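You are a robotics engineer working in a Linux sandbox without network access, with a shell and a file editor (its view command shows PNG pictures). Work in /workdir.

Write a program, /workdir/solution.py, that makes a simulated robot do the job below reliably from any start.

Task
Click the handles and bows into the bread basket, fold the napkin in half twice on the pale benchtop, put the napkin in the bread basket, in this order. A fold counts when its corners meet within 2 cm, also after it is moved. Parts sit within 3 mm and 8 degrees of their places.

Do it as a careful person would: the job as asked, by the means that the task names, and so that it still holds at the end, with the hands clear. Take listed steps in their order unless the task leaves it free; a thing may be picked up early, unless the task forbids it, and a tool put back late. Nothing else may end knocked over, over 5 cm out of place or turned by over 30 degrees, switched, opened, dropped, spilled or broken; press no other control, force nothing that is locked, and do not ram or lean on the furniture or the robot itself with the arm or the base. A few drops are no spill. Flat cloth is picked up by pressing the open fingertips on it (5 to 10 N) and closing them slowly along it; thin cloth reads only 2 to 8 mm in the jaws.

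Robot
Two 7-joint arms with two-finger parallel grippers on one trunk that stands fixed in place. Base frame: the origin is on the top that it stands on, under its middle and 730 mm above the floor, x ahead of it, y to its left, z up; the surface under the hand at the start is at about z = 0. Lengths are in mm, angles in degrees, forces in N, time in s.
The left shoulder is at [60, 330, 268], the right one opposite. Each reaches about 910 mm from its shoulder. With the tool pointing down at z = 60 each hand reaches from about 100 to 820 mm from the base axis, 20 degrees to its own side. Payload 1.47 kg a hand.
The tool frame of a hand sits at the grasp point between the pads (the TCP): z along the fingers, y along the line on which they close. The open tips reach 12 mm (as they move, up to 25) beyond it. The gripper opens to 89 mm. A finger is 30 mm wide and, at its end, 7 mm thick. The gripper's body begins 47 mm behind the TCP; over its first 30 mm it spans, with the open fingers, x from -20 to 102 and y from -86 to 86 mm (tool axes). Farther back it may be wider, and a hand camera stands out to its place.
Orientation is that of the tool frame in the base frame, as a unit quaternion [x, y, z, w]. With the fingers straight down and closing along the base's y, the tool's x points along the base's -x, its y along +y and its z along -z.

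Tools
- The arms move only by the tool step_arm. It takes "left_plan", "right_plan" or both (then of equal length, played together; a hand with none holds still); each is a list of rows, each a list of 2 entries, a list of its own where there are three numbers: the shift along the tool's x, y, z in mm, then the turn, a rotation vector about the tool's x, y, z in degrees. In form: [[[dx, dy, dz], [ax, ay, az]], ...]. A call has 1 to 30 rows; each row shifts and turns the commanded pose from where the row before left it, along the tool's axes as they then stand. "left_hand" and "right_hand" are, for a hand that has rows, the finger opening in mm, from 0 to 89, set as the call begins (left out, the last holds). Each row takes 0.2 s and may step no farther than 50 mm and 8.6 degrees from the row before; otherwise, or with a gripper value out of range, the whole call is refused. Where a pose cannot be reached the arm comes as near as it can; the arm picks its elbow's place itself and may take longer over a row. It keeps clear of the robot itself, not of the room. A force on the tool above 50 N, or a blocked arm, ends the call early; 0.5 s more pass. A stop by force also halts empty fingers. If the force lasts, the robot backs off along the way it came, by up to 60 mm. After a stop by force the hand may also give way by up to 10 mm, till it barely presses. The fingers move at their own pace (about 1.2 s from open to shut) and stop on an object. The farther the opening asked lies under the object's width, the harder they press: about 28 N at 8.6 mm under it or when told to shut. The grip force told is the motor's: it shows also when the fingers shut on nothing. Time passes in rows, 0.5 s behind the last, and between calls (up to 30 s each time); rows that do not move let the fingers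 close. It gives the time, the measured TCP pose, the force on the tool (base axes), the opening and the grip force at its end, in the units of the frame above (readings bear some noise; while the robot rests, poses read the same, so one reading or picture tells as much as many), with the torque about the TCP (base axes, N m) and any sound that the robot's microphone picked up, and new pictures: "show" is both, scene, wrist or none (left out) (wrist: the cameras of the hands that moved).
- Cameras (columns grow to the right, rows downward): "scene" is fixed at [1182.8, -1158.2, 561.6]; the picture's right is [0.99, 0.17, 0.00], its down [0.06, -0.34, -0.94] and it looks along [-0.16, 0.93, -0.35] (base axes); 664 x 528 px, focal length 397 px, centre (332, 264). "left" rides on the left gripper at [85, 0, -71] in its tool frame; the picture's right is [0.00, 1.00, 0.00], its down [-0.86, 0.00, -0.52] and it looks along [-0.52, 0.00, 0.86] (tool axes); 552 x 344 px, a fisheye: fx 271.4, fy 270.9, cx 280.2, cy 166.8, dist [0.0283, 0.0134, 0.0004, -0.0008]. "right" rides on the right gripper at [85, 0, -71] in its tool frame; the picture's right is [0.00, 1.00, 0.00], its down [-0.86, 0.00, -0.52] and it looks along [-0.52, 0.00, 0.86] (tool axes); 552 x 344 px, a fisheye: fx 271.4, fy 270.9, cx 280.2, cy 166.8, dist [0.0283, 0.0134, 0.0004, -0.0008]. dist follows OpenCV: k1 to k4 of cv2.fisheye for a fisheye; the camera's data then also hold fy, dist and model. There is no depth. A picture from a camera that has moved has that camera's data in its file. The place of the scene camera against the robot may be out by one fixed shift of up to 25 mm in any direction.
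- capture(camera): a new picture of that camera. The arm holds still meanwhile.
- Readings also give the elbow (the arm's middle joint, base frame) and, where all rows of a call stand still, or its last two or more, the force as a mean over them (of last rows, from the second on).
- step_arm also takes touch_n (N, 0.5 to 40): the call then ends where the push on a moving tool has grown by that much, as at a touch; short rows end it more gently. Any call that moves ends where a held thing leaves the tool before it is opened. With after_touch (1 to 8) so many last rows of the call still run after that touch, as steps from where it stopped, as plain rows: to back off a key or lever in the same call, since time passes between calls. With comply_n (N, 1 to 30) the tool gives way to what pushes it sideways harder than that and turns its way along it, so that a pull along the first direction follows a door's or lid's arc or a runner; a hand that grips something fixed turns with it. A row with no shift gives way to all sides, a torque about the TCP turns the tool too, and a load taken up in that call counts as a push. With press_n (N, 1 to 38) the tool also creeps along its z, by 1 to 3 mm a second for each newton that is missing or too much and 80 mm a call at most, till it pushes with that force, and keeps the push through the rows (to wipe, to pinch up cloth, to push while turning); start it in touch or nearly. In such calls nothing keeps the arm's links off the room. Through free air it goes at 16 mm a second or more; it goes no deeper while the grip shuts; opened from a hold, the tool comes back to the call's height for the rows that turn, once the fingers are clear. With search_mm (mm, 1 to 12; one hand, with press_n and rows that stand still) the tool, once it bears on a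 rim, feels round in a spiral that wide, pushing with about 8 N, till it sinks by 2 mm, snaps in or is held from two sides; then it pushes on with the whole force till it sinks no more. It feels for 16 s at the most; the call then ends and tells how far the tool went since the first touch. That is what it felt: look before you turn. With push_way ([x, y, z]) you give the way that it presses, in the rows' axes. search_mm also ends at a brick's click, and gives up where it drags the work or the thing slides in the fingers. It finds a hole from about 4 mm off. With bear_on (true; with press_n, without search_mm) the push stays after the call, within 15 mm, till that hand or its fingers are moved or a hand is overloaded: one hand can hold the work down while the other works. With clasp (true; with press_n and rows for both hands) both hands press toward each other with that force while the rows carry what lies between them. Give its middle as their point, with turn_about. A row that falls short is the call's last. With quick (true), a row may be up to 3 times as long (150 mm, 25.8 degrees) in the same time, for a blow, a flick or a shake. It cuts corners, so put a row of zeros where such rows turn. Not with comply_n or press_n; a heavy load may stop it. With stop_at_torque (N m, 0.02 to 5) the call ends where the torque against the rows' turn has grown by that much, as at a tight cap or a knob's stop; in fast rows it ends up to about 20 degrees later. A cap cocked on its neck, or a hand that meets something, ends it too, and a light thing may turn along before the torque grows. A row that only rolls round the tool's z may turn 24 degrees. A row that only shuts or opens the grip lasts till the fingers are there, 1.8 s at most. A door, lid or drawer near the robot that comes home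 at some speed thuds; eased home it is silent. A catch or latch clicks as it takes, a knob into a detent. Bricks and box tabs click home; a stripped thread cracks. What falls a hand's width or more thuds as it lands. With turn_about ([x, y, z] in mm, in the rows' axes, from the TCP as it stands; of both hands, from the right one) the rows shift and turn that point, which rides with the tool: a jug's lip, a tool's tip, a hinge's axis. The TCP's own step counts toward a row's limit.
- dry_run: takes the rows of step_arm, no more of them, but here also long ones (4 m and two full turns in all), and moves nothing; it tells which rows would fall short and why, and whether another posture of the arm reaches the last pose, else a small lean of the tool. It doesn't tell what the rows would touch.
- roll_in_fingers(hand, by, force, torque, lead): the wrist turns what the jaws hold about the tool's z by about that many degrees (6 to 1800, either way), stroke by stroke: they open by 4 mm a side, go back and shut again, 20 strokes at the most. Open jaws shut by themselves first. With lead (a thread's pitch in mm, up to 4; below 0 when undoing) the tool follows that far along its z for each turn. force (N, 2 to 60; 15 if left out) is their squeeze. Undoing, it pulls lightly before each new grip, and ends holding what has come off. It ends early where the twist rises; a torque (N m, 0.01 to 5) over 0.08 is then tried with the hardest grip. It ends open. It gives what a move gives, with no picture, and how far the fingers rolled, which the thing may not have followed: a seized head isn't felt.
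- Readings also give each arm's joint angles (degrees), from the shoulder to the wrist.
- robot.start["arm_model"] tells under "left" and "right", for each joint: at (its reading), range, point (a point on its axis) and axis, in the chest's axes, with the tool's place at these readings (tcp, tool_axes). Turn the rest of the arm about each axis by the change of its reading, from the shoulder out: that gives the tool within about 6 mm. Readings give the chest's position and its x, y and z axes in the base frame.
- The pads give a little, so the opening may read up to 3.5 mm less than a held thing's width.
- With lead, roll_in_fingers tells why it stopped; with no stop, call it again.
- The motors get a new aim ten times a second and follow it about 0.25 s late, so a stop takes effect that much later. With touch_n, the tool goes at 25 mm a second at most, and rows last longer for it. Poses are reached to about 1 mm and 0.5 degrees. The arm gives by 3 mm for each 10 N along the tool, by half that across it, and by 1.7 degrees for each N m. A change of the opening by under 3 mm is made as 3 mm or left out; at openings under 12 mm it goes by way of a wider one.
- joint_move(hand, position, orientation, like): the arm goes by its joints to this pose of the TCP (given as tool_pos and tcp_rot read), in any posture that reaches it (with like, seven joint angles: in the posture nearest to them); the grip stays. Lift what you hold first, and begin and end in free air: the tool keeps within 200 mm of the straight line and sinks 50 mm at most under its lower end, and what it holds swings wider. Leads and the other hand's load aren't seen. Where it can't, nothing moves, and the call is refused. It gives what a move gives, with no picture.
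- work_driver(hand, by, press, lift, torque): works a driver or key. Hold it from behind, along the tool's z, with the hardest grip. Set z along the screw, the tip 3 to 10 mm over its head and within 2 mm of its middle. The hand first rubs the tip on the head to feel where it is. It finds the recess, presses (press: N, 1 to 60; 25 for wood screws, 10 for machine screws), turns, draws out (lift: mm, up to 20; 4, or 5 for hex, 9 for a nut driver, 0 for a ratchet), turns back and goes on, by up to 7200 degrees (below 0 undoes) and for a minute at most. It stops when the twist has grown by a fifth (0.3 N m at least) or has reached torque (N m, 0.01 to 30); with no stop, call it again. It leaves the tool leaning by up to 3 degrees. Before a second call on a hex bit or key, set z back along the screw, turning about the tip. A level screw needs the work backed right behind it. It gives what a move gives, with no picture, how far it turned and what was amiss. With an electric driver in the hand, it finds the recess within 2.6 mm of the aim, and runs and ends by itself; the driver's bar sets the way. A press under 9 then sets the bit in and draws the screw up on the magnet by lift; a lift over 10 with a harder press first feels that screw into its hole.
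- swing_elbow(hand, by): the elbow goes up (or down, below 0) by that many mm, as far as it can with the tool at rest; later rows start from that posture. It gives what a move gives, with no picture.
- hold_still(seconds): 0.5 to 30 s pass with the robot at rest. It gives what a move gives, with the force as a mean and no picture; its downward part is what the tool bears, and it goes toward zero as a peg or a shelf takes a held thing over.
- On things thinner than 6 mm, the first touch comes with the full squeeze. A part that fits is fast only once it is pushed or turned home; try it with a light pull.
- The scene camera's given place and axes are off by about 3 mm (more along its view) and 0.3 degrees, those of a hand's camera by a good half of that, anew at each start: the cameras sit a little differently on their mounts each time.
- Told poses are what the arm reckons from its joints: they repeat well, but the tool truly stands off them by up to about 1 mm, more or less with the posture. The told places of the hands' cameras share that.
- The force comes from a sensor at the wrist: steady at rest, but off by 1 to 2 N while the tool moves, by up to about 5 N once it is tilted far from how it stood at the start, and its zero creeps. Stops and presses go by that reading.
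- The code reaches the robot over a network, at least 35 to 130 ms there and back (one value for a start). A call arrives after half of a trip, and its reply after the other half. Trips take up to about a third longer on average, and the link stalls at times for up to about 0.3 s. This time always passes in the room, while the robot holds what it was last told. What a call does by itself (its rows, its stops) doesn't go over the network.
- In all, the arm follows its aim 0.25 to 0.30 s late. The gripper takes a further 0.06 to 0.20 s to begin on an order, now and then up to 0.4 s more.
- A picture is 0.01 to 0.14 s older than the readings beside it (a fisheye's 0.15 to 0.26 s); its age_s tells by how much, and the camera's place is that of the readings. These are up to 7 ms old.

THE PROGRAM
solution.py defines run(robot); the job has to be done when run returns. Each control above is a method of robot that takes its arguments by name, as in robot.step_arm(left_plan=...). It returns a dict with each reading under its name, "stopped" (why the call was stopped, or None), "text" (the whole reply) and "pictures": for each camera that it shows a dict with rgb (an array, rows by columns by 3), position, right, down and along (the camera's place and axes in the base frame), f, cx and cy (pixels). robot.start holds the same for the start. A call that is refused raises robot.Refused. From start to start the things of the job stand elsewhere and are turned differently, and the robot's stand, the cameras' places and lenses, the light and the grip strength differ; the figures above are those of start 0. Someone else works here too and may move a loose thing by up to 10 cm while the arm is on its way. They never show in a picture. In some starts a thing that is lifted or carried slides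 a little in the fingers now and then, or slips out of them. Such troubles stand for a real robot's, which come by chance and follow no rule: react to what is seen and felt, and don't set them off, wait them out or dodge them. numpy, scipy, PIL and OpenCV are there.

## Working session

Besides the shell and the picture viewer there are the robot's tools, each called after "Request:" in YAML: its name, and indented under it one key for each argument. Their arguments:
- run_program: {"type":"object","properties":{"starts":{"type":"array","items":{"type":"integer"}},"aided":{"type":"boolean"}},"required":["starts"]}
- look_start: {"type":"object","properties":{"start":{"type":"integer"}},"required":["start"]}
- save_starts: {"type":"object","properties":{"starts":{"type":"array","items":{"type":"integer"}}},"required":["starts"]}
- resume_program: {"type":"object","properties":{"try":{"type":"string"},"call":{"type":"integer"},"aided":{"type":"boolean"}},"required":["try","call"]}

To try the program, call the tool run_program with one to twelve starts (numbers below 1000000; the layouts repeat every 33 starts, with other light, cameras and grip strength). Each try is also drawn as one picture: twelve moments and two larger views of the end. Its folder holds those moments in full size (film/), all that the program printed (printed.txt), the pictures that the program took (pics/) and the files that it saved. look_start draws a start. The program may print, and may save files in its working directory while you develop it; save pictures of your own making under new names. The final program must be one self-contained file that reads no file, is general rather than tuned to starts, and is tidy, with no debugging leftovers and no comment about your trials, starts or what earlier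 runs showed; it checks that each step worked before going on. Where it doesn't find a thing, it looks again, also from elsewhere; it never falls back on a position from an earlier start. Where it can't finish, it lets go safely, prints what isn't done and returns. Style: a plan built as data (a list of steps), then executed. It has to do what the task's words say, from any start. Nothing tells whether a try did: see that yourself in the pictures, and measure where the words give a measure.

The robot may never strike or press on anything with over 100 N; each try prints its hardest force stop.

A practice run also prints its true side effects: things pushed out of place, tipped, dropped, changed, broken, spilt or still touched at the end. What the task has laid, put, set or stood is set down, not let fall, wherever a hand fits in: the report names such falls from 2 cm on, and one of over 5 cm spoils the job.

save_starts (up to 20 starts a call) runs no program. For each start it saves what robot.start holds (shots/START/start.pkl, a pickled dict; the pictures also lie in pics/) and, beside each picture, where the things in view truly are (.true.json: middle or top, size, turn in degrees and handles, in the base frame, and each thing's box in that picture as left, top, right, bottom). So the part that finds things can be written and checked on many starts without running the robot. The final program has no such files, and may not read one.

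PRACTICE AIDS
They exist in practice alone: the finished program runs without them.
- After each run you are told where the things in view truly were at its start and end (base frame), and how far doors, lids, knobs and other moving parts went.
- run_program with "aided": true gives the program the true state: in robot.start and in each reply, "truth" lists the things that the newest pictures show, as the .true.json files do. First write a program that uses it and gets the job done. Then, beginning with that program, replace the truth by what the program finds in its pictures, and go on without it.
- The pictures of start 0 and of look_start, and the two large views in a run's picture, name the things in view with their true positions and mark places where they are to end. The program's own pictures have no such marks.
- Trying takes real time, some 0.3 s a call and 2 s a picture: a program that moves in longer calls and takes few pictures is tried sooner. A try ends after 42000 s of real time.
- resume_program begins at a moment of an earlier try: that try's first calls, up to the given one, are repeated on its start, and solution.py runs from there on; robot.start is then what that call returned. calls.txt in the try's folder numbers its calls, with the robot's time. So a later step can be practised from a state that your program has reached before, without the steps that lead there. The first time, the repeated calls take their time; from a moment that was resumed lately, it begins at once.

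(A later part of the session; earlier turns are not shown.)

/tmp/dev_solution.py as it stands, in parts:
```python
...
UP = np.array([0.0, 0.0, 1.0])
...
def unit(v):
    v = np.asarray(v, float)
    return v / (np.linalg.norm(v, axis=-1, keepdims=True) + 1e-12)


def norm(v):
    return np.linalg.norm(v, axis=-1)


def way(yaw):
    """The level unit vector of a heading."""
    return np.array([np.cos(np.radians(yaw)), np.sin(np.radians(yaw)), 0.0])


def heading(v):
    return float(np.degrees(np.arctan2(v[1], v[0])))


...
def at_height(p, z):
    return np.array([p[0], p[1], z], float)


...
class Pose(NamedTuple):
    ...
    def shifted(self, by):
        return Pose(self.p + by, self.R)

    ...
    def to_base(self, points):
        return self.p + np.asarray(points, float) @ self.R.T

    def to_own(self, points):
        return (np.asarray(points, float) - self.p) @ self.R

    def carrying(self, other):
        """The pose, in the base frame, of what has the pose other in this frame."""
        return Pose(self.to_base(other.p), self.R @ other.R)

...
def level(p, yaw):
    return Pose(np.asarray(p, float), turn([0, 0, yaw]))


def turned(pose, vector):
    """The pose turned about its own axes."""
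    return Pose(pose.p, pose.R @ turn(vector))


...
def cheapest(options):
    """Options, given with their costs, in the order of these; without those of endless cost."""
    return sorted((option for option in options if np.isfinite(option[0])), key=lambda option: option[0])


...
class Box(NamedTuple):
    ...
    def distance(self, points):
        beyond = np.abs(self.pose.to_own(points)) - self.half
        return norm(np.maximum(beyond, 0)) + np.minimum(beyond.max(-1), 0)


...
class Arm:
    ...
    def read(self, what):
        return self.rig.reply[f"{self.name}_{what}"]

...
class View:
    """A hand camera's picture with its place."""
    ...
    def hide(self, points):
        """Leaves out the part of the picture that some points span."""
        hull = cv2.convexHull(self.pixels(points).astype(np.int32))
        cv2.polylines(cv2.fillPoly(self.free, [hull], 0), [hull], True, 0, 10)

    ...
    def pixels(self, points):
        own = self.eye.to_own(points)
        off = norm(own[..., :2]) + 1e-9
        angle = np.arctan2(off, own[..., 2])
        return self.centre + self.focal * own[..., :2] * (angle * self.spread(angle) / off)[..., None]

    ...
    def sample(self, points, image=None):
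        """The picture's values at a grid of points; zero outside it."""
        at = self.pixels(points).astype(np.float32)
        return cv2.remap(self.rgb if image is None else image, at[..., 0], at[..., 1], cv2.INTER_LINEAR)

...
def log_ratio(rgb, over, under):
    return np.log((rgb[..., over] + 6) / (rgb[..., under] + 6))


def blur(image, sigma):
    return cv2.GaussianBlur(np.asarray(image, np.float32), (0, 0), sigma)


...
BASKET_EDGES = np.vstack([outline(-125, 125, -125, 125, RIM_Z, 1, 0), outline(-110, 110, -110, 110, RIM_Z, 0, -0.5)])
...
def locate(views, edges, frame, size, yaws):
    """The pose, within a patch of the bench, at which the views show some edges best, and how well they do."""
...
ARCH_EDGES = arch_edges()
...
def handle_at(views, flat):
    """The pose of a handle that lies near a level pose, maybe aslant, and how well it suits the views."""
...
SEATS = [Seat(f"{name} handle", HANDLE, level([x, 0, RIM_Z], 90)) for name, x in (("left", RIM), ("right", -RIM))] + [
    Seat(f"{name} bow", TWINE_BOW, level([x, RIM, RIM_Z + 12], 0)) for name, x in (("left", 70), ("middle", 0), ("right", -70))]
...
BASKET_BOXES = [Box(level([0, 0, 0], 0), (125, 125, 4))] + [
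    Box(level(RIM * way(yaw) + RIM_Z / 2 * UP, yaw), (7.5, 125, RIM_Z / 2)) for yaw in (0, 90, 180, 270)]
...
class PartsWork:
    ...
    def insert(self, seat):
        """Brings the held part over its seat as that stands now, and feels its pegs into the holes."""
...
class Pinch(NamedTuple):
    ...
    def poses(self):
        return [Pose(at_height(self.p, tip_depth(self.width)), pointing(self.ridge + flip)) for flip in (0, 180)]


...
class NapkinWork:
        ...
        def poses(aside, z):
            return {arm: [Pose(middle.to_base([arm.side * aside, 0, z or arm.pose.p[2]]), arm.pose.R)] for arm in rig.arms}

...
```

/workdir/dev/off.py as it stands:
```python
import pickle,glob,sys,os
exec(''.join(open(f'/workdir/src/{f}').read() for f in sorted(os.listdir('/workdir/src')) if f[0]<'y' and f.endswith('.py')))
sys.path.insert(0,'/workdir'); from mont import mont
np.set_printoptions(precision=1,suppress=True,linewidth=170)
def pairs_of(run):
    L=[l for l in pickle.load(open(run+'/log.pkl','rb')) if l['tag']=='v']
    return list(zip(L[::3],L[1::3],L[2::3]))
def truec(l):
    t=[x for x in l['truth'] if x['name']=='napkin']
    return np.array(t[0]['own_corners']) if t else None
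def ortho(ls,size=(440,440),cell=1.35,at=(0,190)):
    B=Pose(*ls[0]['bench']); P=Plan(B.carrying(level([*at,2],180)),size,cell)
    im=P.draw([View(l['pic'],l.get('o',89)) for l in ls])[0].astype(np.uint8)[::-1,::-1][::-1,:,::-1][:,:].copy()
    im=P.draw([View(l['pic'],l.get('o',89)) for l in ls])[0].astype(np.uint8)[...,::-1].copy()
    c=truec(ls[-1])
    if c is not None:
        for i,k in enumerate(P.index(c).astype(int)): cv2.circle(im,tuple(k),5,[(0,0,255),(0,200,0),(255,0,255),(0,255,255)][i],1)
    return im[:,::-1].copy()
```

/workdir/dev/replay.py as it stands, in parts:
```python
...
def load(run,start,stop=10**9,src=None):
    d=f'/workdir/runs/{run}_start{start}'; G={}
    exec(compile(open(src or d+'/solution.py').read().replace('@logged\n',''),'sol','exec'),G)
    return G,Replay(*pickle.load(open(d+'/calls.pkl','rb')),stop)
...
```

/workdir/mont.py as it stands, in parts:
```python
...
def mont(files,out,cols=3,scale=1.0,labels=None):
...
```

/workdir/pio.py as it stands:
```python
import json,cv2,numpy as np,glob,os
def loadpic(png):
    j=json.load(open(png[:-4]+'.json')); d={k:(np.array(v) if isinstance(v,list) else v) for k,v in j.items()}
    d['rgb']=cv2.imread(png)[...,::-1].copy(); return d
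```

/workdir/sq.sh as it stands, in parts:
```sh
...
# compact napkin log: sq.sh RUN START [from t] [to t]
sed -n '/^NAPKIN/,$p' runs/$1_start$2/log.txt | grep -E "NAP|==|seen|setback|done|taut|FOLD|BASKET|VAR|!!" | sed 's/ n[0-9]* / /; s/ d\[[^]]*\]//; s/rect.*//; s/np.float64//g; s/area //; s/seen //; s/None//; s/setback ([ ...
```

View /workdir/v/sq_228.png

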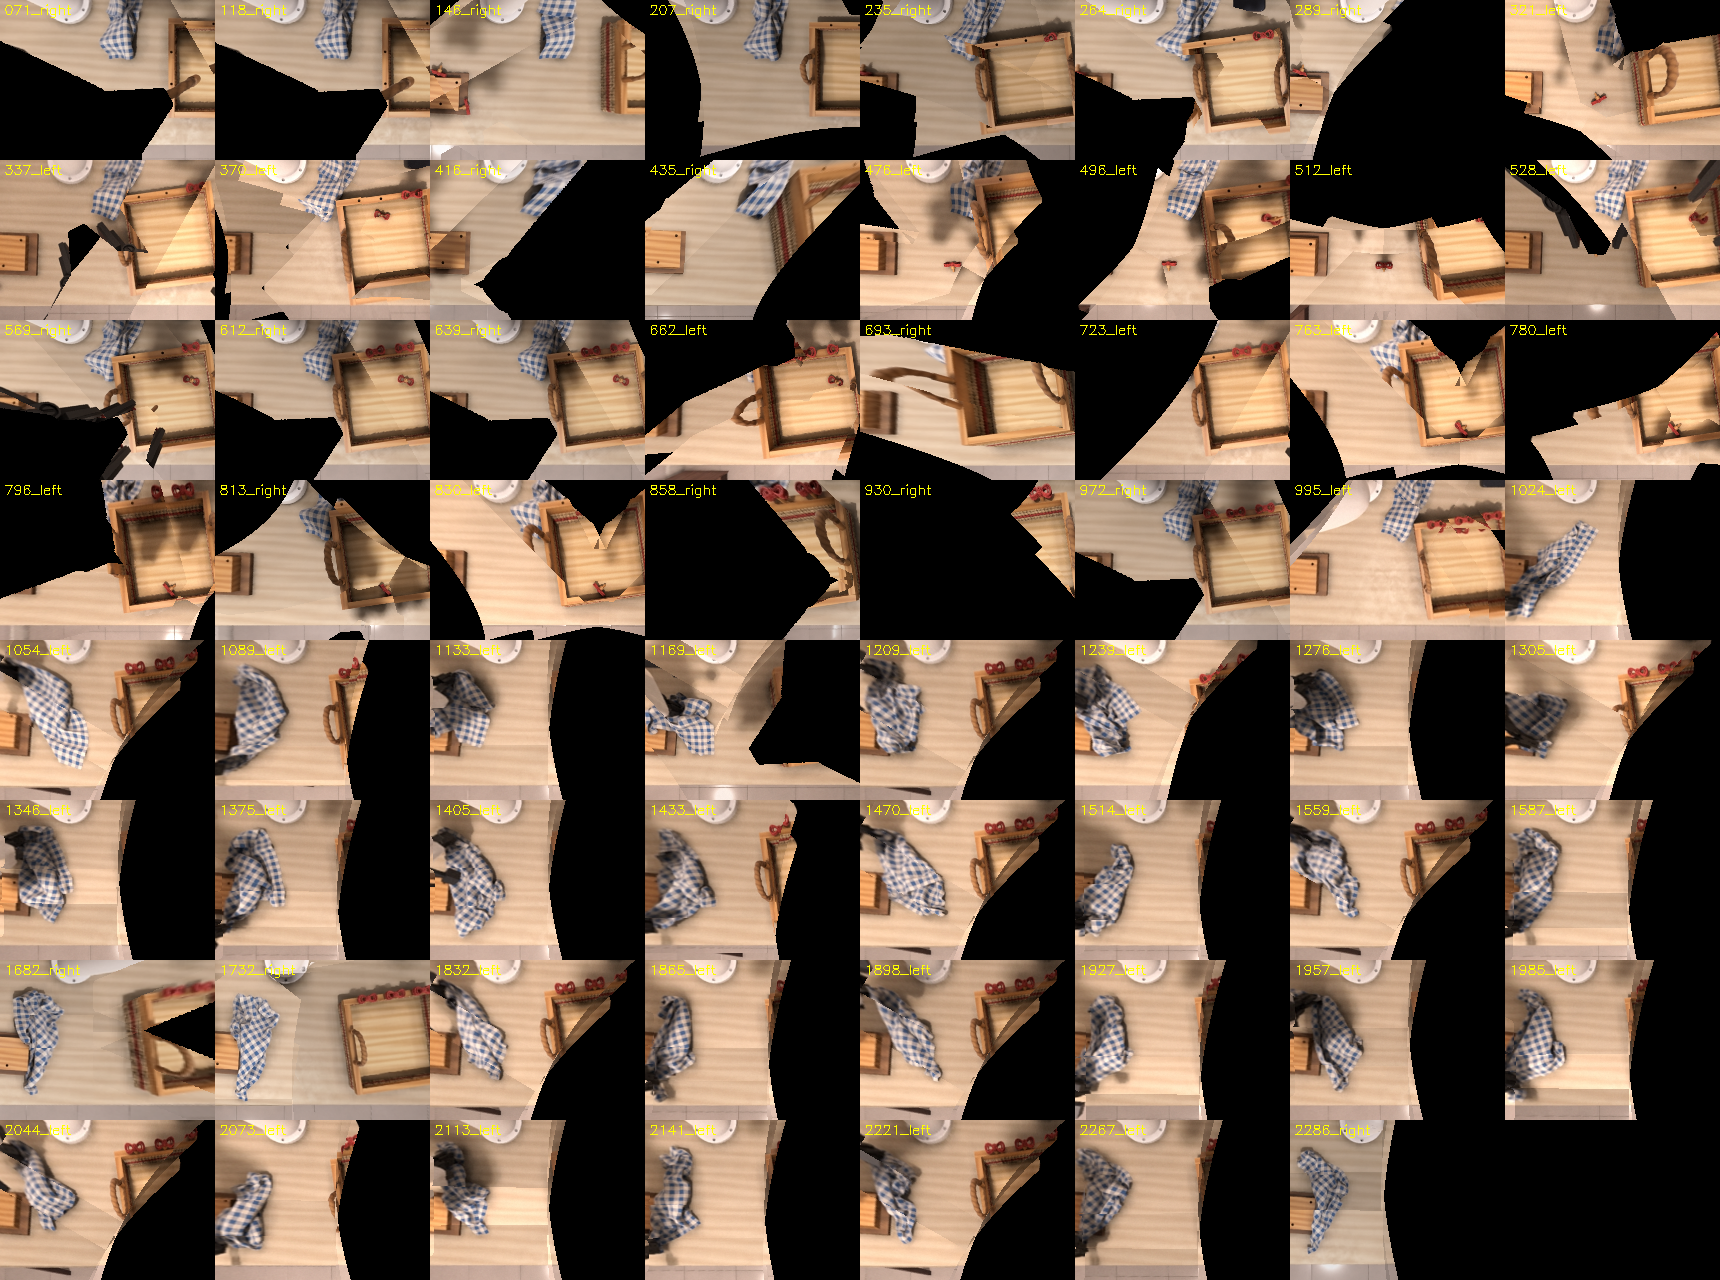

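```bash
cd /workdir; python3 - <<'P'
import glob,os,json
from mont import mont
s,lo,hi=228,160,240
fs=sorted((f for f in glob.glob(f'runs/140_start{s}/pics/*.png') if lo<=int(os.path.basename(f).split('_')[0])<=hi),key=lambda f:int(os.path.basename(f).split('_')[0]))
mont(fs[:24],f'v/r140_{s}.png',4,0.7,[os.path.basename(f) for f in fs[:24]])
print(json.load(open(fs[0][:-4]+'.json')).keys())
P
sed -n '185,250p' runs/140_start228/calls.txt | awk '{printf "%s:%s:%s ",$1,$2,substr($4,1,4)}'; cat src/d_view.py src/b_geom.py; nproc; uptime
```

```text
dict_keys(['position', 'right', 'down', 'along', 'f', 'cx', 'cy', 'fy', 'dist', 'model', 'age_s'])
185:309.5:dry_ 186:310.9:step 187:312.9:step 188:313.9:step 189:316.1:step 190:318.0:step 191:319.6:step 192:321.2:step 193:322.6:step 194:327.5:join 195:331.7:join 196:332.7:step 197:332.8:capt 198:334.2:step 199:334.3:capt 200:337.0:join 201:338.8:step 202:338.9:capt 203:340.3:step 204:340.4:capt 205:342.6:join 206:343.6:step 207:343.6:capt 208:345.3:step 209:345.3:capt 210:346.7:step 211:346.8:capt 212:352.4:join 213:352.5:dry_ 214:353.9:step 215:355.7:step 216:356.7:step 217:359.0:step 218:361.0:step 219:362.6:step 220:364.2:step 221:365.6:step 222:368.2:join 223:369.2:step 224:369.3:capt 225:370.7:step 226:370.8:capt 227:373.9:join 228:375.0:step 229:375.0:capt 230:376.7:step 231:376.7:capt 232:378.2:step 233:378.2:capt 234:384.7:join 235:390.1:join 236:390.1:dry_ 237:391.5:step 238:392.7:step 239:393.8:step 240:396.2:step 241:398.8:step 242:400.4:step 243:401.9:step 244:408.6:join 245:413.5:join 246:414.7:step 247:414.8:capt 248:416.4:step 249:416.5:capt 250:417.9:step # ---------------------------------------------------------------- pictures

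CAMERA = Pose(np.array([85, 0, -71]), np.array([[0, -0.857, -0.515], [1, 0, 0], [0, -0.515, 0.857]]))      # in the tool frame


class View:
    """A hand camera's picture with its place."""

    def __init__(self, picture, opening, mount=level([0, 0, 0], 0)):
        self.rgb = picture["rgb"].astype(np.float32)
        self.eye = Pose(np.array(picture["position"], float),
                        np.transpose([picture["right"], picture["down"], picture["along"]])).carrying(mount)
        self.focal = np.array([picture["f"], picture.get("fy", picture["f"])])
        self.centre = np.array([picture["cx"], picture["cy"]])
        self.dist = picture["dist"]
        self.tones = np.dstack([log_ratio(self.rgb, 1, 2), np.log(self.rgb.mean(-1) + 6)])      # warmth and brightness
        self.free = np.ones(self.rgb.shape[:2], np.float32)      # where the hand itself isn't in the way
        half, tip, tool = opening / 2, tip_depth(opening), self.eye.carrying(CAMERA.inverse())
        finger = [(x, y, z) for x in (-16, 16) for y, z in ((half, tip), (half + 8, tip), (half, -40), (half + 20, -25))]
        knuckle = [(x, y, z) for x in (-22, 22) for y, z in ((half, -28), (half + 20, -30), (0, -50), (52 + opening / 3, -58), (0, -70))]
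        for part, side in itertools.product((finger, knuckle), (1, -1)):
            self.hide(tool.to_base(np.multiply(part, [1, side, 1])))

    def hide(self, points):
        """Leaves out the part of the picture that some points span."""
        hull = cv2.convexHull(self.pixels(points).astype(np.int32))
        cv2.polylines(cv2.fillPoly(self.free, [hull], 0), [hull], True, 0, 10)

    def spread(self, angle):
        return 1 + sum(k * angle ** (2 * i + 2) for i, k in enumerate(self.dist))

    def pixels(self, points):
        own = self.eye.to_own(points)
        off = norm(own[..., :2]) + 1e-9
        angle = np.arctan2(off, own[..., 2])
        return self.centre + self.focal * own[..., :2] * (angle * self.spread(angle) / off)[..., None]

    def rays(self, pixels):
        flat = (np.asarray(pixels, float) - self.centre) / self.focal
        off = angle = norm(flat) + 1e-9
        for _ in range(6):
            angle = off / self.spread(angle)
        own = np.concatenate([flat * (np.sin(angle) / off)[..., None], np.cos(angle)[..., None]], -1)
        return own @ self.eye.R.T

    def on_level(self, pixels, z):
        rays = self.rays(pixels)
        return self.eye.p + rays * ((z - self.eye.p[2]) / np.minimum(rays[..., 2:], -1e-3))

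    def sample(self, points, image=None):
        """The picture's values at a grid of points; zero outside it."""
        at = self.pixels(points).astype(np.float32)
        return cv2.remap(self.rgb if image is None else image, at[..., 0], at[..., 1], cv2.INTER_LINEAR)

    def shows(self, points):
        return self.sample(points, self.free).min() > 0.9


class Plan:
    """A level grid of points, for redrawing views as seen from straight above."""

    def __init__(self, frame, size, cell):
        self.frame, self.cell = frame, cell
        self.half = np.array(size) / 2
        x, y = np.meshgrid(*(np.arange(-h, h + cell / 2, cell) for h in self.half))
        self.points = frame.to_base(np.dstack([x, y, 0 * x]))

    def place(self, column_row):
        flat = np.asarray(column_row, float) * self.cell - self.half
        return self.frame.to_base(np.concatenate([flat, 0 * flat[..., :1]], -1))

    def index(self, points):
        return (self.frame.to_own(points)[..., :2] + self.half) / self.cell

    def disc(self, radius):
        size = 2 * round(radius / self.cell) + 1
        return cv2.getStructuringElement(cv2.MORPH_ELLIPSE, (size, size))

    def grow(self, mask, radius):
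        change = cv2.dilate if radius > 0 else cv2.erode
        return change(mask.astype(np.uint8), self.disc(abs(radius))) > 0

    def draw(self, views):
        """Each point's colour from the view that is nearest to it, and where any view shows it."""
        rgb, best = np.zeros(self.points.shape, np.float32), np.full(self.points.shape[:2], np.inf)
        for view in views:
            far = np.where(view.sample(self.points, view.free) > 0.99, norm(self.points - view.eye.p), np.inf)
            rgb[far < best] = view.sample(self.points)[far < best]
            best = np.minimum(best, far)
        return rgb, np.isfinite(best)


def log_ratio(rgb, over, under):
    return np.log((rgb[..., over] + 6) / (rgb[..., under] + 6))


def blur(image, sigma):
    return cv2.GaussianBlur(np.asarray(image, np.float32), (0, 0), sigma)


def largest(mask):
    labels, count = ndimage.label(mask)
    return labels == 1 + np.argmax(np.bincount(labels.ravel(), minlength=2)[1:]) if count else mask


# ---------------------------------------------------------------- geometry

UP = np.array([0.0, 0.0, 1.0])


class Setback(Exception):
    """A try at a step went wrong; the step may be tried again."""


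def unit(v):
    v = np.asarray(v, float)
    return v / (np.linalg.norm(v, axis=-1, keepdims=True) + 1e-12)


def norm(v):
    return np.linalg.norm(v, axis=-1)


def way(yaw):
    """The level unit vector of a heading."""
    return np.array([np.cos(np.radians(yaw)), np.sin(np.radians(yaw)), 0.0])


def heading(v):
    return float(np.degrees(np.arctan2(v[1], v[0])))


def wrap(angle, period=360.0):
    return (angle + period / 2) % period - period / 2


def at_height(p, z):
    return np.array([p[0], p[1], z], float)


def apart(a, b):
    """The level distance between points."""
    return norm(np.asarray(a)[..., :2] - np.asarray(b)[..., :2])


def turn(vector):
    """The matrix of a rotation vector in degrees."""
    return cv2.Rodrigues(np.radians(np.asarray(vector, float)))[0]


def turn_of(matrix):
    return Rotation.from_matrix(matrix).as_rotvec(degrees=True)


def bending(one, other):
    """The least turn that takes one direction to another."""
    return Rotation.align_vectors([other], [one])[0].as_matrix()


def pointing(yaw, lean=0.0):
    """Tool axes with the fingers down, the camera looking toward yaw and the tips leaning that way."""
    return turn([0, 0, yaw]) @ turn([0, 180 - lean, 0])


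class Pose(NamedTuple):
    p: np.ndarray
    R: np.ndarray

    def shifted(self, by):
        return Pose(self.p + by, self.R)

    def lifted_to(self, z):
        return Pose(at_height(self.p, z), self.R)

    def to_base(self, points):
        return self.p + np.asarray(points, float) @ self.R.T

    def to_own(self, points):
        return (np.asarray(points, float) - self.p) @ self.R

    def carrying(self, other):
        """The pose, in the base frame, of what has the pose other in this frame."""
        return Pose(self.to_base(other.p), self.R @ other.R)

    def inverse(self):
        return Pose(-self.p @ self.R, self.R.T)


def level(p, yaw):
    return Pose(np.asarray(p, float), turn([0, 0, yaw]))


def turned(pose, vector):
    """The pose turned about its own axes."""
    return Pose(pose.p, pose.R @ turn(vector))


def tilt(vector):
    """The angle between a unit vector and the upright."""
    return float(np.degrees(np.arccos(np.clip(vector[2], -1, 1))))


def cheapest(options):
    """Options, given with their costs, in the order of these; without those of endless cost."""
    return sorted((option for option in options if np.isfinite(option[0])), key=lambda option: option[0])


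def best_first(rough, refine):
    """Yields what refine makes of rough options, with the costs, cheapest first, refining no more than is needed."""
    rough, ready = cheapest(rough), []
    while rough or ready:
        if rough and (not ready or rough[0][0] + 2 < ready[0][0]):
            cost, option = rough.pop(0)
            ready = cheapest(ready + [(cost + more, refined) for more, refined in refine(option)])
        else:
            yield ready.pop(0)


2
 00:31:20 up 16:39,  0 users,  load average: 0.00, 0.04, 0.02
```

View /workdir/v/r140_228.png

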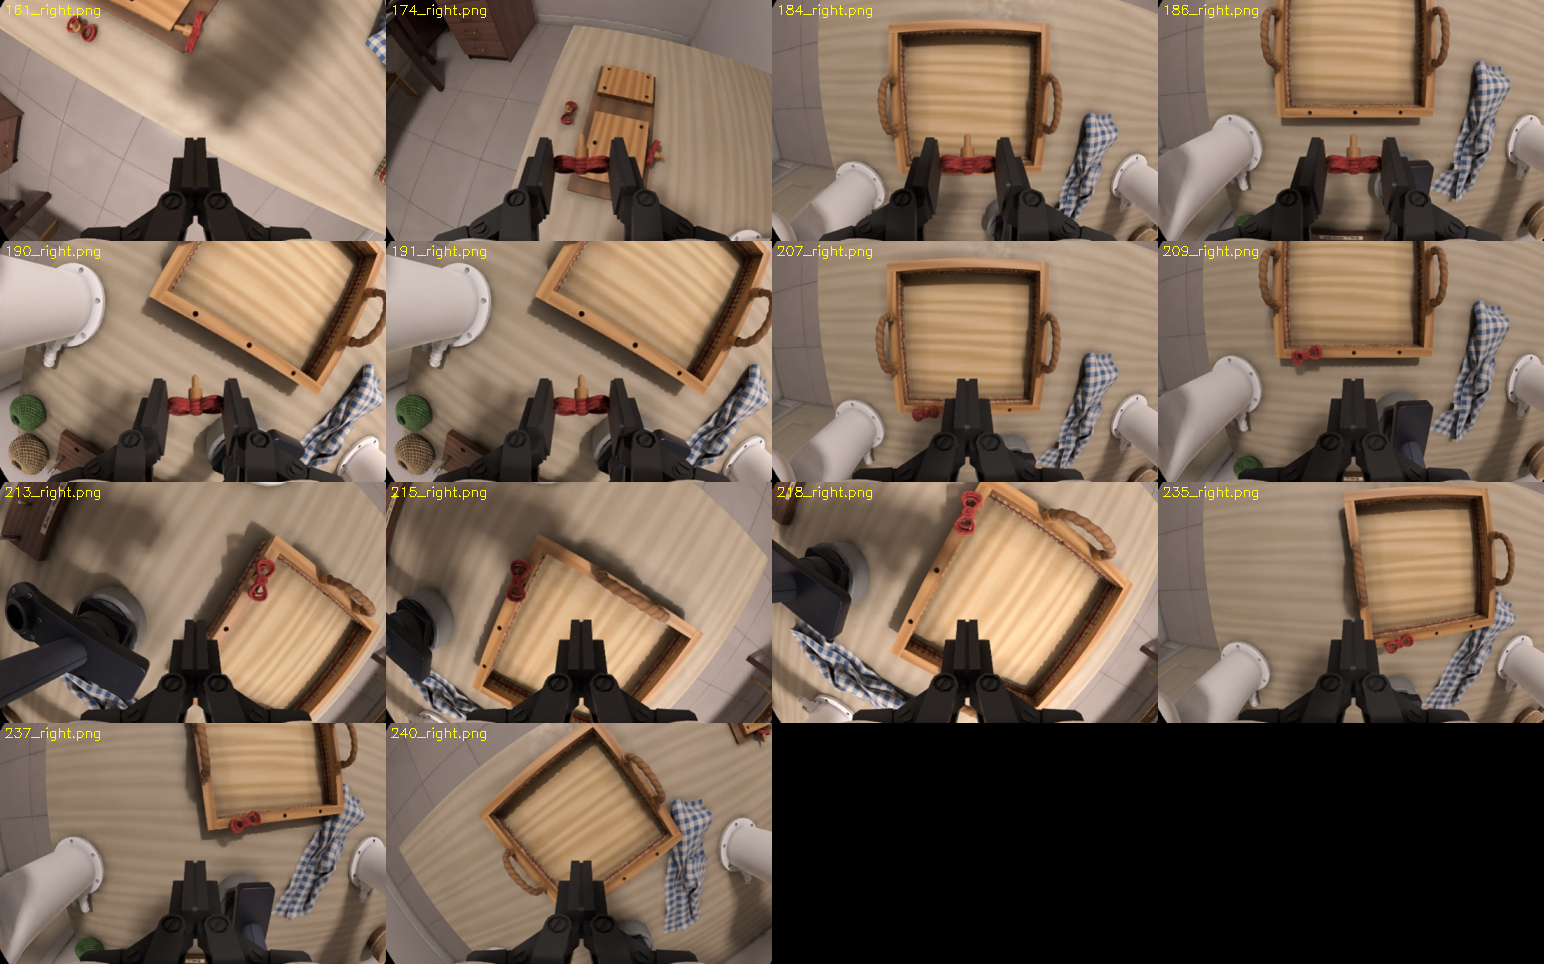

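```bash
cd /workdir; cp -r src dev/src26; cat > /tmp/th.py <<'P'
import sys,time
exec(open('/workdir/dev/off.py').read())
from pio import loadpic
def V(run,*ns): return [View(loadpic(glob.glob(f'runs/{run}/pics/{n:03d}_*.png')[0]),0) for n in ns]
ROPE=np.array([(40*way(a)[0],0,14+34.5*way(a)[1]) for a in range(0,181,15)]+[(-40,0,6),(-40,0,-1),(40,0,6),(40,0,-1)])
def tube():
    rope=[((40*way(a)[0],0,14+34.5*way(a)[1]),unit((-40*way(a)[1],0,34.5*way(a)[0])),5.3) for a in range(3,180,6)]
    feet=[((x,0,z),UP,r) for x in(-40,40) for z,r in((12,7),(8,7),(4,7),(-4,3.5),(-8,3.5))]
    return np.array([(*p,*t,r) for p,t,r in rope+feet])
TUBE=tube()
def tube_agree(views,pose,reach):
    p,t,r=pose.to_base(TUBE[:,:3]),TUBE[:,3:6]@pose.R.T,TUBE[:,6:]
    total=weight=0
    for view in views:
        across=np.cross(t,unit(p-view.eye.p)); n=unit(across)
        points=np.array([p+s*(r+d)*n for d in(-reach,reach) for s in(1,-1)]).reshape(2,-1,3)
        inside,outside=view.sample(points,view.tones); seen=view.sample(points,view.free).min(0)
        total,weight=total+seen*np.tile(norm(across),2)*(np.tanh((inside-outside)/0.2)@[1,-0.5]),weight+seen
    return (total/np.maximum(weight,1)).mean()/1.5
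def guesses(views,place,basket,n=12):
    cell=4
    grid=np.moveaxis(np.mgrid[-120:121:cell,-120:121:cell,-44:150:cell],0,-1)+at_height(place,0)
    sc=[]
    for v in views:
        im=v.tones@np.float32([1,-0.5]); px=v.focal[0]/norm(v.eye.p-place)
        k=2*int(11*px)+1
        top=cv2.morphologyEx(blur(im,1.5*px),cv2.MORPH_TOPHAT,cv2.getStructuringElement(cv2.MORPH_ELLIPSE,(k,k)))
        top=blur(np.tanh(top/0.25),2*px)
        g=grid.reshape(-1,grid.shape[2],3)
        sc.append(np.where(v.sample(g,v.free)>0.9,v.sample(g,top),0.4).reshape(grid.shape[:3]))
    vol=(np.min(sc,0)+np.mean(sc,0))/2
    own=basket.to_own(grid)
    vol[np.min([b.distance(own) for b in BASKET_BOXES],0)<2]=-1
    vol[grid[...,2]<3]=-1
    vol=vol.astype(np.float32)
    out=[]; c=ROPE-[0,0,20]; m=12
    for R in Rotation.random(1500,random_state=0).as_matrix():
        idx=np.round(c@R.T/cell).astype(int)+m
        s=sum(vol[i:i+vol.shape[0]-2*m,j:j+vol.shape[1]-2*m,k:k+vol.shape[2]-2*m] for i,j,k in idx)
        at=np.unravel_index(s.argmax(),s.shape)
        out.append((-s.max()/len(c),Pose(grid[tuple(np.add(at,m))]-20*R[:,2],R)))
    return cheapest(out)[:n]
def fit(views,pose):
    x=np.zeros(6)
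    for step in(4,2):
        b=optimize.minimize(lambda x:-tube_agree(views,turned(pose,x[3:]).shifted(x[:3]),step),x,method='Nelder-Mead',options=dict(initial_simplex=x+2*step*np.eye(7,6),maxfev=300)); x=b.x
    return turned(pose,x[3:]).shifted(x[:3]),-b.fun
def show(v,poses):
    im=cv2.resize(v.rgb[...,::-1].astype(np.uint8),None,fx=2,fy=2)
    for pose,col in zip(poses,[(255,0,0),(0,255,0),(0,0,255)]):
        for q in v.pixels(pose.to_base(TUBE[:,:3])): cv2.circle(im,tuple((2*q+.5).astype(int)),1,col,-1)
    c=np.clip((2*v.pixels(poses[0].to_base([0,0,20]))).astype(int),130,[1104-130,688-130])
    return im[c[1]-130:c[1]+130,c[0]-130:c[0]+130]
if __name__=='__main__':
  ims=[]
  for run,ns,bp,yaw in(('140_start213',(144,146,148,151),(187,103),135),('140_start213',(155,157,159,161),(187,103),135),('140_start213',(165,167,169),(187,103),135),('140_start213',(215,218,221,223),(187,103),135),('140_start225',(143,145,148,150),(197,-9),198)):
    views=V(run,*ns)
    basket,s=locate(views,BASKET_EDGES,level([*bp,0],yaw),(300,300),np.arange(-45,45,3))
    place=basket.to_base([80,-80,0]) if '213' in run else np.array([232,90,0.])
    t=time.time()
    gs=[locate([v],ARCH_EDGES,level(place,0),(160,160),np.arange(0,360,10))[0] for v in views[:1]]
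    old,so=handle_at(views,gs[0]); t1=time.time()
    G=guesses(views,place,basket); t2=time.time()
    F=[fit(views,g) for _,g in G]; best,sb=max(F,key=lambda f:f[1])
    print(run,ns,round(s,2),'old',round(so,2),old.p,'vol',round(-G[0][0],2),G[0][1].p,G[0][1].R[:,2]*10,'fit',[round(f[1],2) for f in F],best.p,best.R[:,2]*10,np.diff([t,t1,t2,time.time()]))
    ims+=[show(v,[best,G[0][1]]) for v in (views+views)[:4]]
  mont(ims,'v/th.png',4,1,['']*len(ims))
P
python3 /tmp/th.py 2>&1 | sed 's/np.float64//g'
```

```text
140_start213 (144, 146, 148, 151) 0.63 old 0.26 [221.4 222.8  16.3] vol 0.48 [121.3 165.7  52.7] [-2.5  5.9  7.7] fit [(0.36), (0.36), (0.49), (0.49), (0.49), (0.48), (0.34), (0.49), (0.29), (0.3), (0.29), (0.25)] [105.6 183.9  47. ] [-0.1 -0.  10. ] [2.3 0.6 4. ]
140_start213 (155, 157, 159, 161) 0.5 old 0.3 [222.  214.4  33.5] vol 0.48 [215.9 206.8  46. ] [-6.2 -3.5 -7. ] fit [(0.27), (0.5), (0.28), (0.29), (0.27), (0.28), (0.29), (0.27), (0.28), (0.27), (0.25), (0.28)] [104.9 181.4  45.4] [0.4 1.  9.9] [2.2 0.6 4. ]
140_start213 (165, 167, 169) 0.6 old 0.2 [223.2 219.9  11.6] vol 0.47 [192.9 208.1  50.6] [ 6.3 -5.7 -5.3] fit [(0.28), (0.27), (0.31), (0.28), (0.26), (0.29), (0.28), (0.3), (0.31), (0.3), (0.3), (0.26)] [219.8 190.2  40.2] [-9.   4.4 -0.1] [0.6 0.5 2.9]
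140_start213 (215, 218, 221, 223) 0.68 old 0.27 [220.4 223.7  15.1] vol 0.51 [119.5 160.6  76. ] [-0.9 10.   0. ] fit [(0.39), (0.39), (0.49), (0.41), (0.25), (0.38), (0.17), (0.58), (0.33), (0.58), (0.57), (0.4)] [106.  183.1  47.6] [ 0.3  0.4 10. ] [2.3 0.6 4. ]
140_start225 (143, 145, 148, 150) 0.63 old 0.12 [240.6  99.9  16.1] vol 0.36 [178.7 105.5  56.3] [-5.3  2.2 -8.2] fit [(0.13), (0.1), (0.22), (0.11), (0.19), (0.12), (0.11), (0.12), (0.12), (0.2), (0.08), (0.12)] [301.2   3.6  96.4] [2.9 9.4 1.7] [0.7 0.6 3.8]
```

View /workdir/v/th.png

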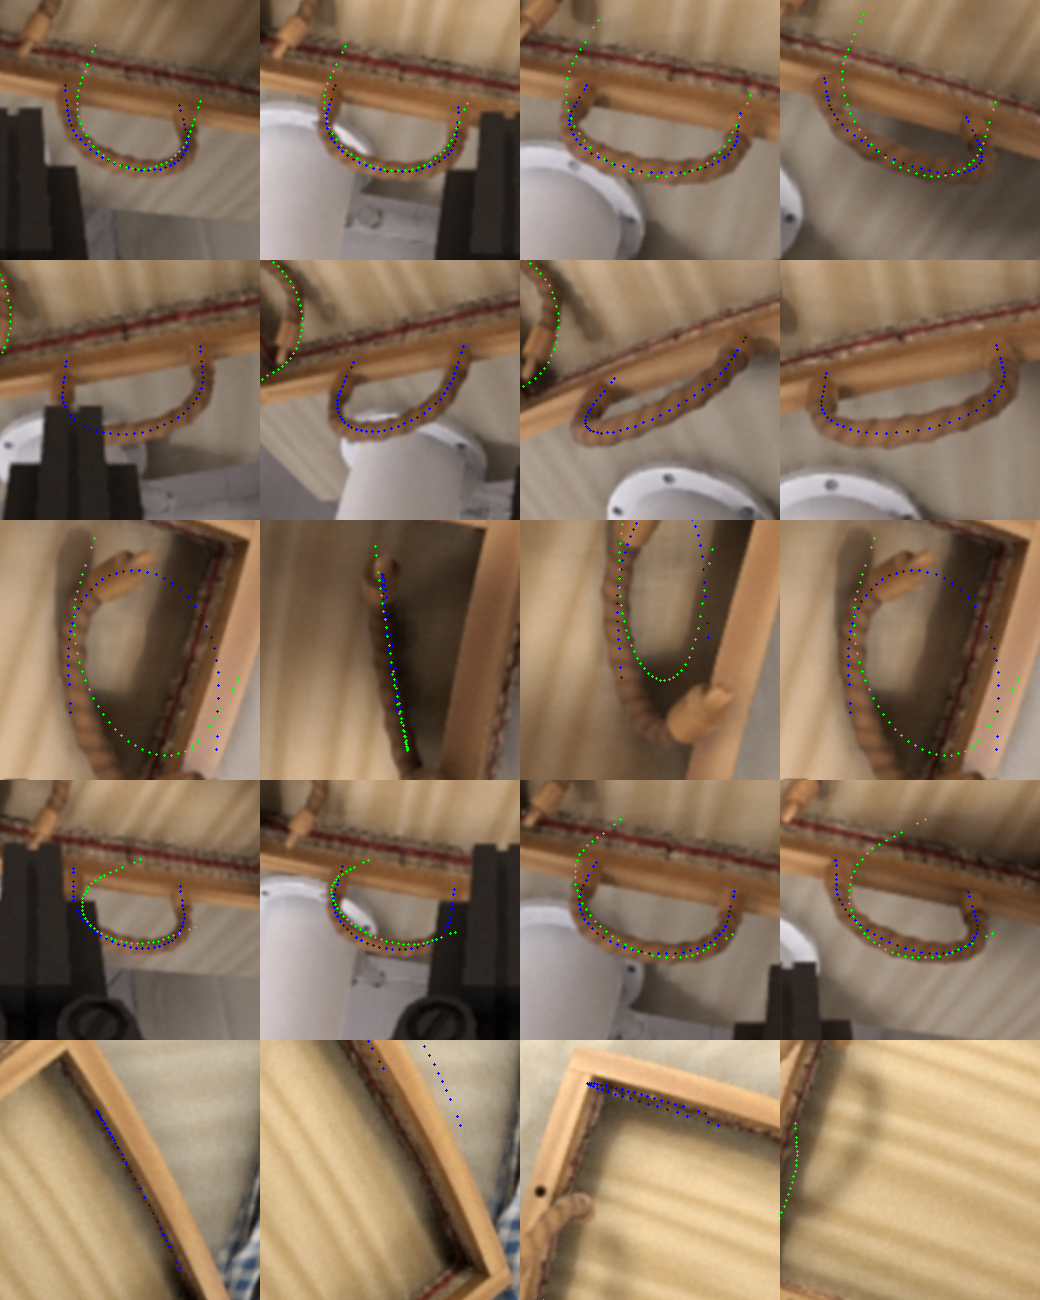

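```bash
cd /workdir; cat > /tmp/th2.py <<'P'
import sys; sys.path.insert(0,'/tmp')
from th import *
ims=[]
for run,n,p in(('140_start213',165,(215,205,30)),('140_start213',169,(215,205,30)),('140_start213',157,(215,205,30)),('140_start225',143,None),('140_start222',123,None)):
    try: v=V(run,n)[0]
    except: v=V(run,121)[0]
    c=np.clip(v.pixels(np.array(p)).astype(int),80,[552-80,344-80]) if p else (320,130)
    cut=lambda a:cv2.resize(a[c[1]-80:c[1]+80,c[0]-80:c[0]+80],None,fx=1.7,fy=1.7)
    ims.append(cut(v.rgb[...,::-1].astype(np.uint8)))
    for a,g in((log_ratio(v.rgb,1,2),300),(log_ratio(v.rgb,0,1),400),(log_ratio(v.rgb,0,1)+0.25*v.tones[...,1],400)):
        a=cut(a); ims.append(np.clip(110+(a-np.median(a))*g,0,255).astype(np.uint8))
mont(ims,'v/th.png',4,1,['rgb','G/B','R/G','R/G+br']*5)
P
python3 /tmp/th2.py
```

```text
(no output)
```

View /workdir/v/th.png

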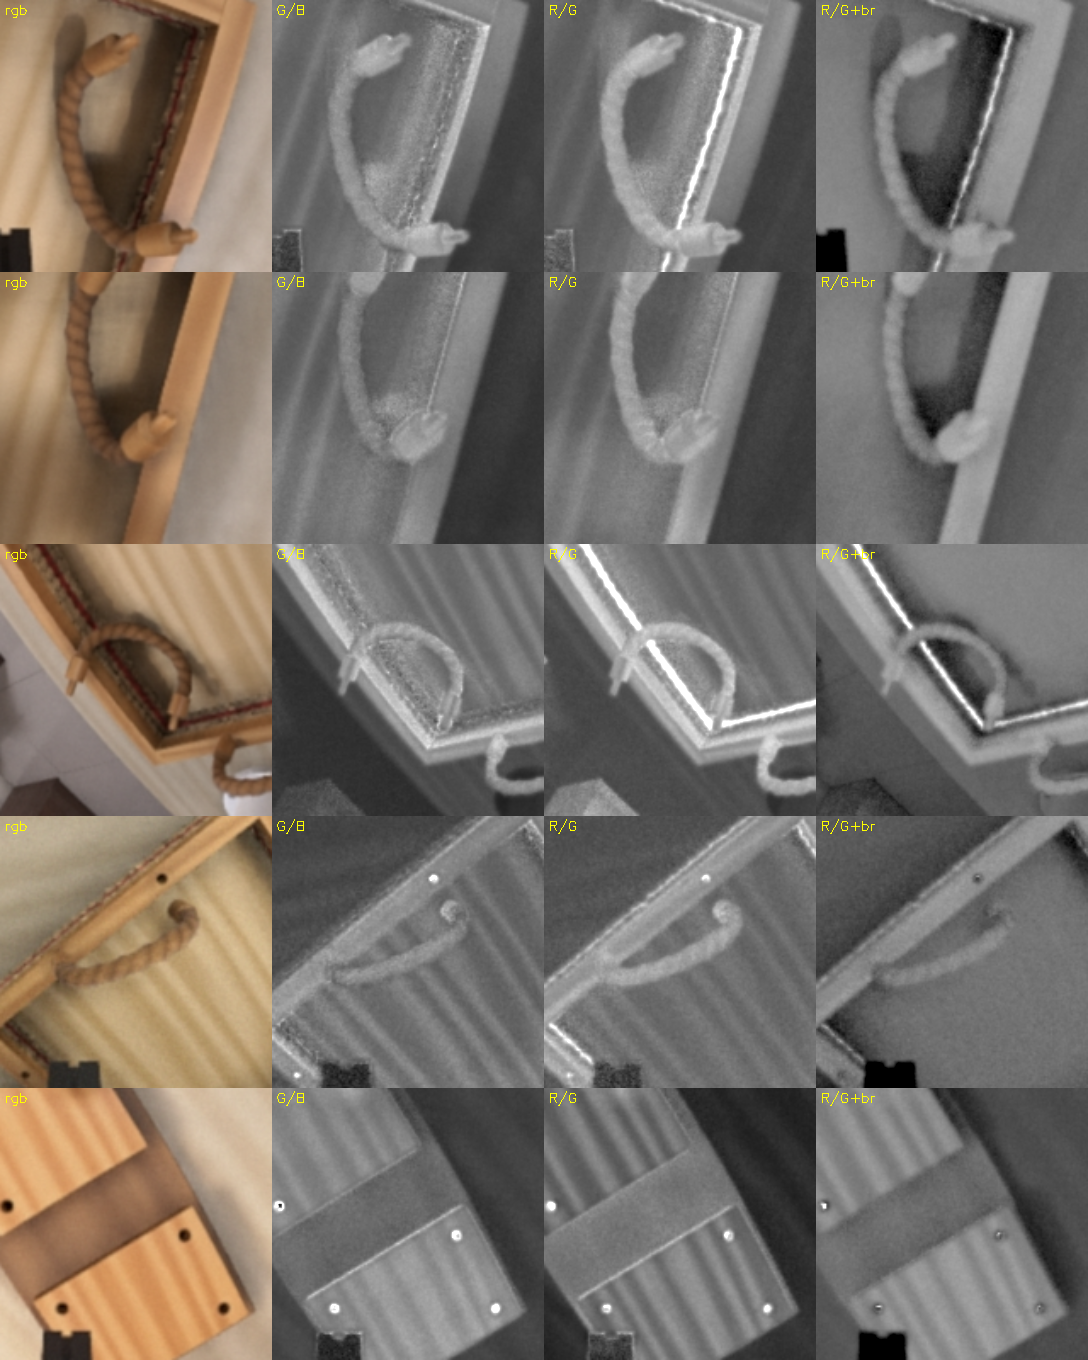

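```bash
cd /workdir; cat > /tmp/th3.py <<'P'
import sys; sys.path.insert(0,'/tmp')
from th import *
cv2.setNumThreads(1)
def ruddy(v):
    if not hasattr(v,'ru'): v.ru=log_ratio(v.rgb,0,1)+0.2*v.tones[...,1]
    return v.ru
def tube_agree(views,pose,reach):
    p,t,r=pose.to_base(TUBE[:,:3]),TUBE[:,3:6]@pose.R.T,TUBE[:,6:]
    total=weight=0
    for view in views:
        across=np.cross(t,unit(p-view.eye.p)); n=unit(across)
        points=np.array([p+s*(r+d)*n for d in(-reach,reach) for s in(1,-1)]).reshape(2,-1,3)
        inside,outside=view.sample(points,ruddy(view)); seen=view.sample(points,view.free).min(0)
        total,weight=total+seen*np.tanh((inside-outside)/0.08),weight+seen
    return (total/np.maximum(weight,2)).mean()
RS=Rotation.random(2500,random_state=0).as_matrix()
def guesses(views,place,basket,n=8,reach=190):
    cell=5
    grid=np.moveaxis(np.mgrid[-reach:reach+1:cell,-reach:reach+1:cell,-48:135:cell],0,-1)+at_height(place,0)
    sc=[]
    for v in views:
        px=v.focal[0]/norm(v.eye.p-place)
        k=2*int(11*px)+1
        top=cv2.morphologyEx(blur(ruddy(v),1.5*px),cv2.MORPH_TOPHAT,cv2.getStructuringElement(cv2.MORPH_ELLIPSE,(k,k)))
        top=blur(np.tanh(top/0.08),2.5*px)
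        g=grid.reshape(-1,grid.shape[2],3)
        sc.append(np.where(v.sample(g,v.free)>0.9,v.sample(g,top),0.3).reshape(grid.shape[:3]))
    vol=(np.min(sc,0)+np.mean(sc,0))/2
    own=basket.to_own(grid)
    vol[np.min([b.distance(own) for b in BASKET_BOXES[1:]],0)<4]=0
    vol[grid[...,2]<0]=-1
    vol=vol.astype(np.float32)
    out=[]; c=ROPE-[0,0,20]; m=10
    for R in RS:
        idx=np.round(c@R.T/cell).astype(int)+m
        s=sum(vol[i:i+vol.shape[0]-2*m,j:j+vol.shape[1]-2*m,k:k+vol.shape[2]-2*m] for i,j,k in idx)
        at=np.unravel_index(s.argmax(),s.shape)
        out.append((-s.max()/len(c),Pose(grid[tuple(np.add(at,m))]-20*R[:,2],R)))
    return cheapest(out)[:n]
def fit(views,pose):
    x=np.zeros(6)
    for step in(4,2):
        b=optimize.minimize(lambda x:-tube_agree(views,turned(pose,x[3:]).shifted(x[:3]),step),x,method='Nelder-Mead',options=dict(initial_simplex=x+2*step*np.eye(7,6),maxfev=300)); x=b.x
    return turned(pose,x[3:]).shifted(x[:3]),-b.fun
def case(a):
    run,ns,bp,yaw,filled=a
    views=V(run,*ns)
    basket,s=locate(views,BASKET_EDGES,level([*bp,0],yaw),(400,400),np.arange(-45,45,3))
    for view,seat in itertools.product(views,SEATS[:filled]): view.hide(basket.carrying(seat.place).to_base(seat.kind.shape))
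    t1=time.time(); G=guesses(views,basket.p,basket); t2=time.time()
    F=[fit(views,g) for _,g in G]; best,sb=max(F,key=lambda f:f[1])
    print(run,ns,round(s,2),basket.p,round(heading(basket.R[:,0])),'vol',round(float(-G[0][0]),2),'fit',[round(f[1],2) for f in F],basket.to_own(best.p),basket.R.T@best.R[:,0]*10,basket.R.T@best.R[:,2]*10,np.diff([t1,t2,time.time()]))
    return [show(v,[best,G[0][1]]) for v in (views+views)[:3]],best,basket
if __name__=='__main__':
  from multiprocessing import Pool
  C=[('140_start213',ns,(187,103),135,1) for ns in((144,146,148,151),(155,157,159,161),(165,167,169),(215,218,221,223))]+[('140_start225',(143,145),(187,60),160,0),('140_start225',(148,150),(187,60),160,0),('140_start228',(213,215,218),(350,50),55,2),('140_start228',(207,209),(350,50),55,2)]
  with Pool(2) as p: out=p.map(case,C)
  mont(sum((o[0] for o in out),[]),'v/th.png',6,1,['']*24); pickle.dump([(tuple(o[1]),tuple(o[2])) for o in out],open('/tmp/th3.pkl','wb'))
P
OMP_NUM_THREADS=1 python3 /tmp/th3.py 2>&1 | sed 's/np.float..//g'
```

```text
140_start213 (155, 157, 159, 161) 0.51 [187.6  99.    0. ] 135 vol 0.78 fit [(0.74), (0.74), (0.63), (0.74), (0.7), (0.74), (0.73), (0.62)] [ 53.2 -92.6  50.7] [-8.3 -5.   2.4] [-4.5  3.6 -8.2] [1.4 2.4]
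140_start213 (215, 218, 221, 223) 0.68 [190.1  99.4   0. ] 135 vol 0.62 fit [(0.73), (0.73), (0.6), (0.56), (0.73), (0.57), (0.57), (0.73)] [ 54.8 -91.3  51.9] [ 8.4  4.9 -2.3] [-4.4  3.8 -8.2] [1.4 2.3]
140_start225 (148, 150) 0.67 [200.5  -9.3   0. ] 162 vol 0.77 fit [(0.41), (0.34), (0.22), (0.3), (0.28), (0.34), (0.38), (0.25)] [-84.4 108.   83.7] [7.5 1.5 6.4] [ 2.9  7.9 -5.3] [1.2 1.2]
140_start228 (207, 209) 0.67 [250.8  84.8   0. ] 90 vol 0.76 fit [(0.45), (0.46), (0.45), (0.42), (0.45), (0.49), (0.48), (0.42)] [114.8  92.7  40.7] [-1.6 -5.2  8.4] [-5.8  7.4  3.5] [1.2 1.2]
```

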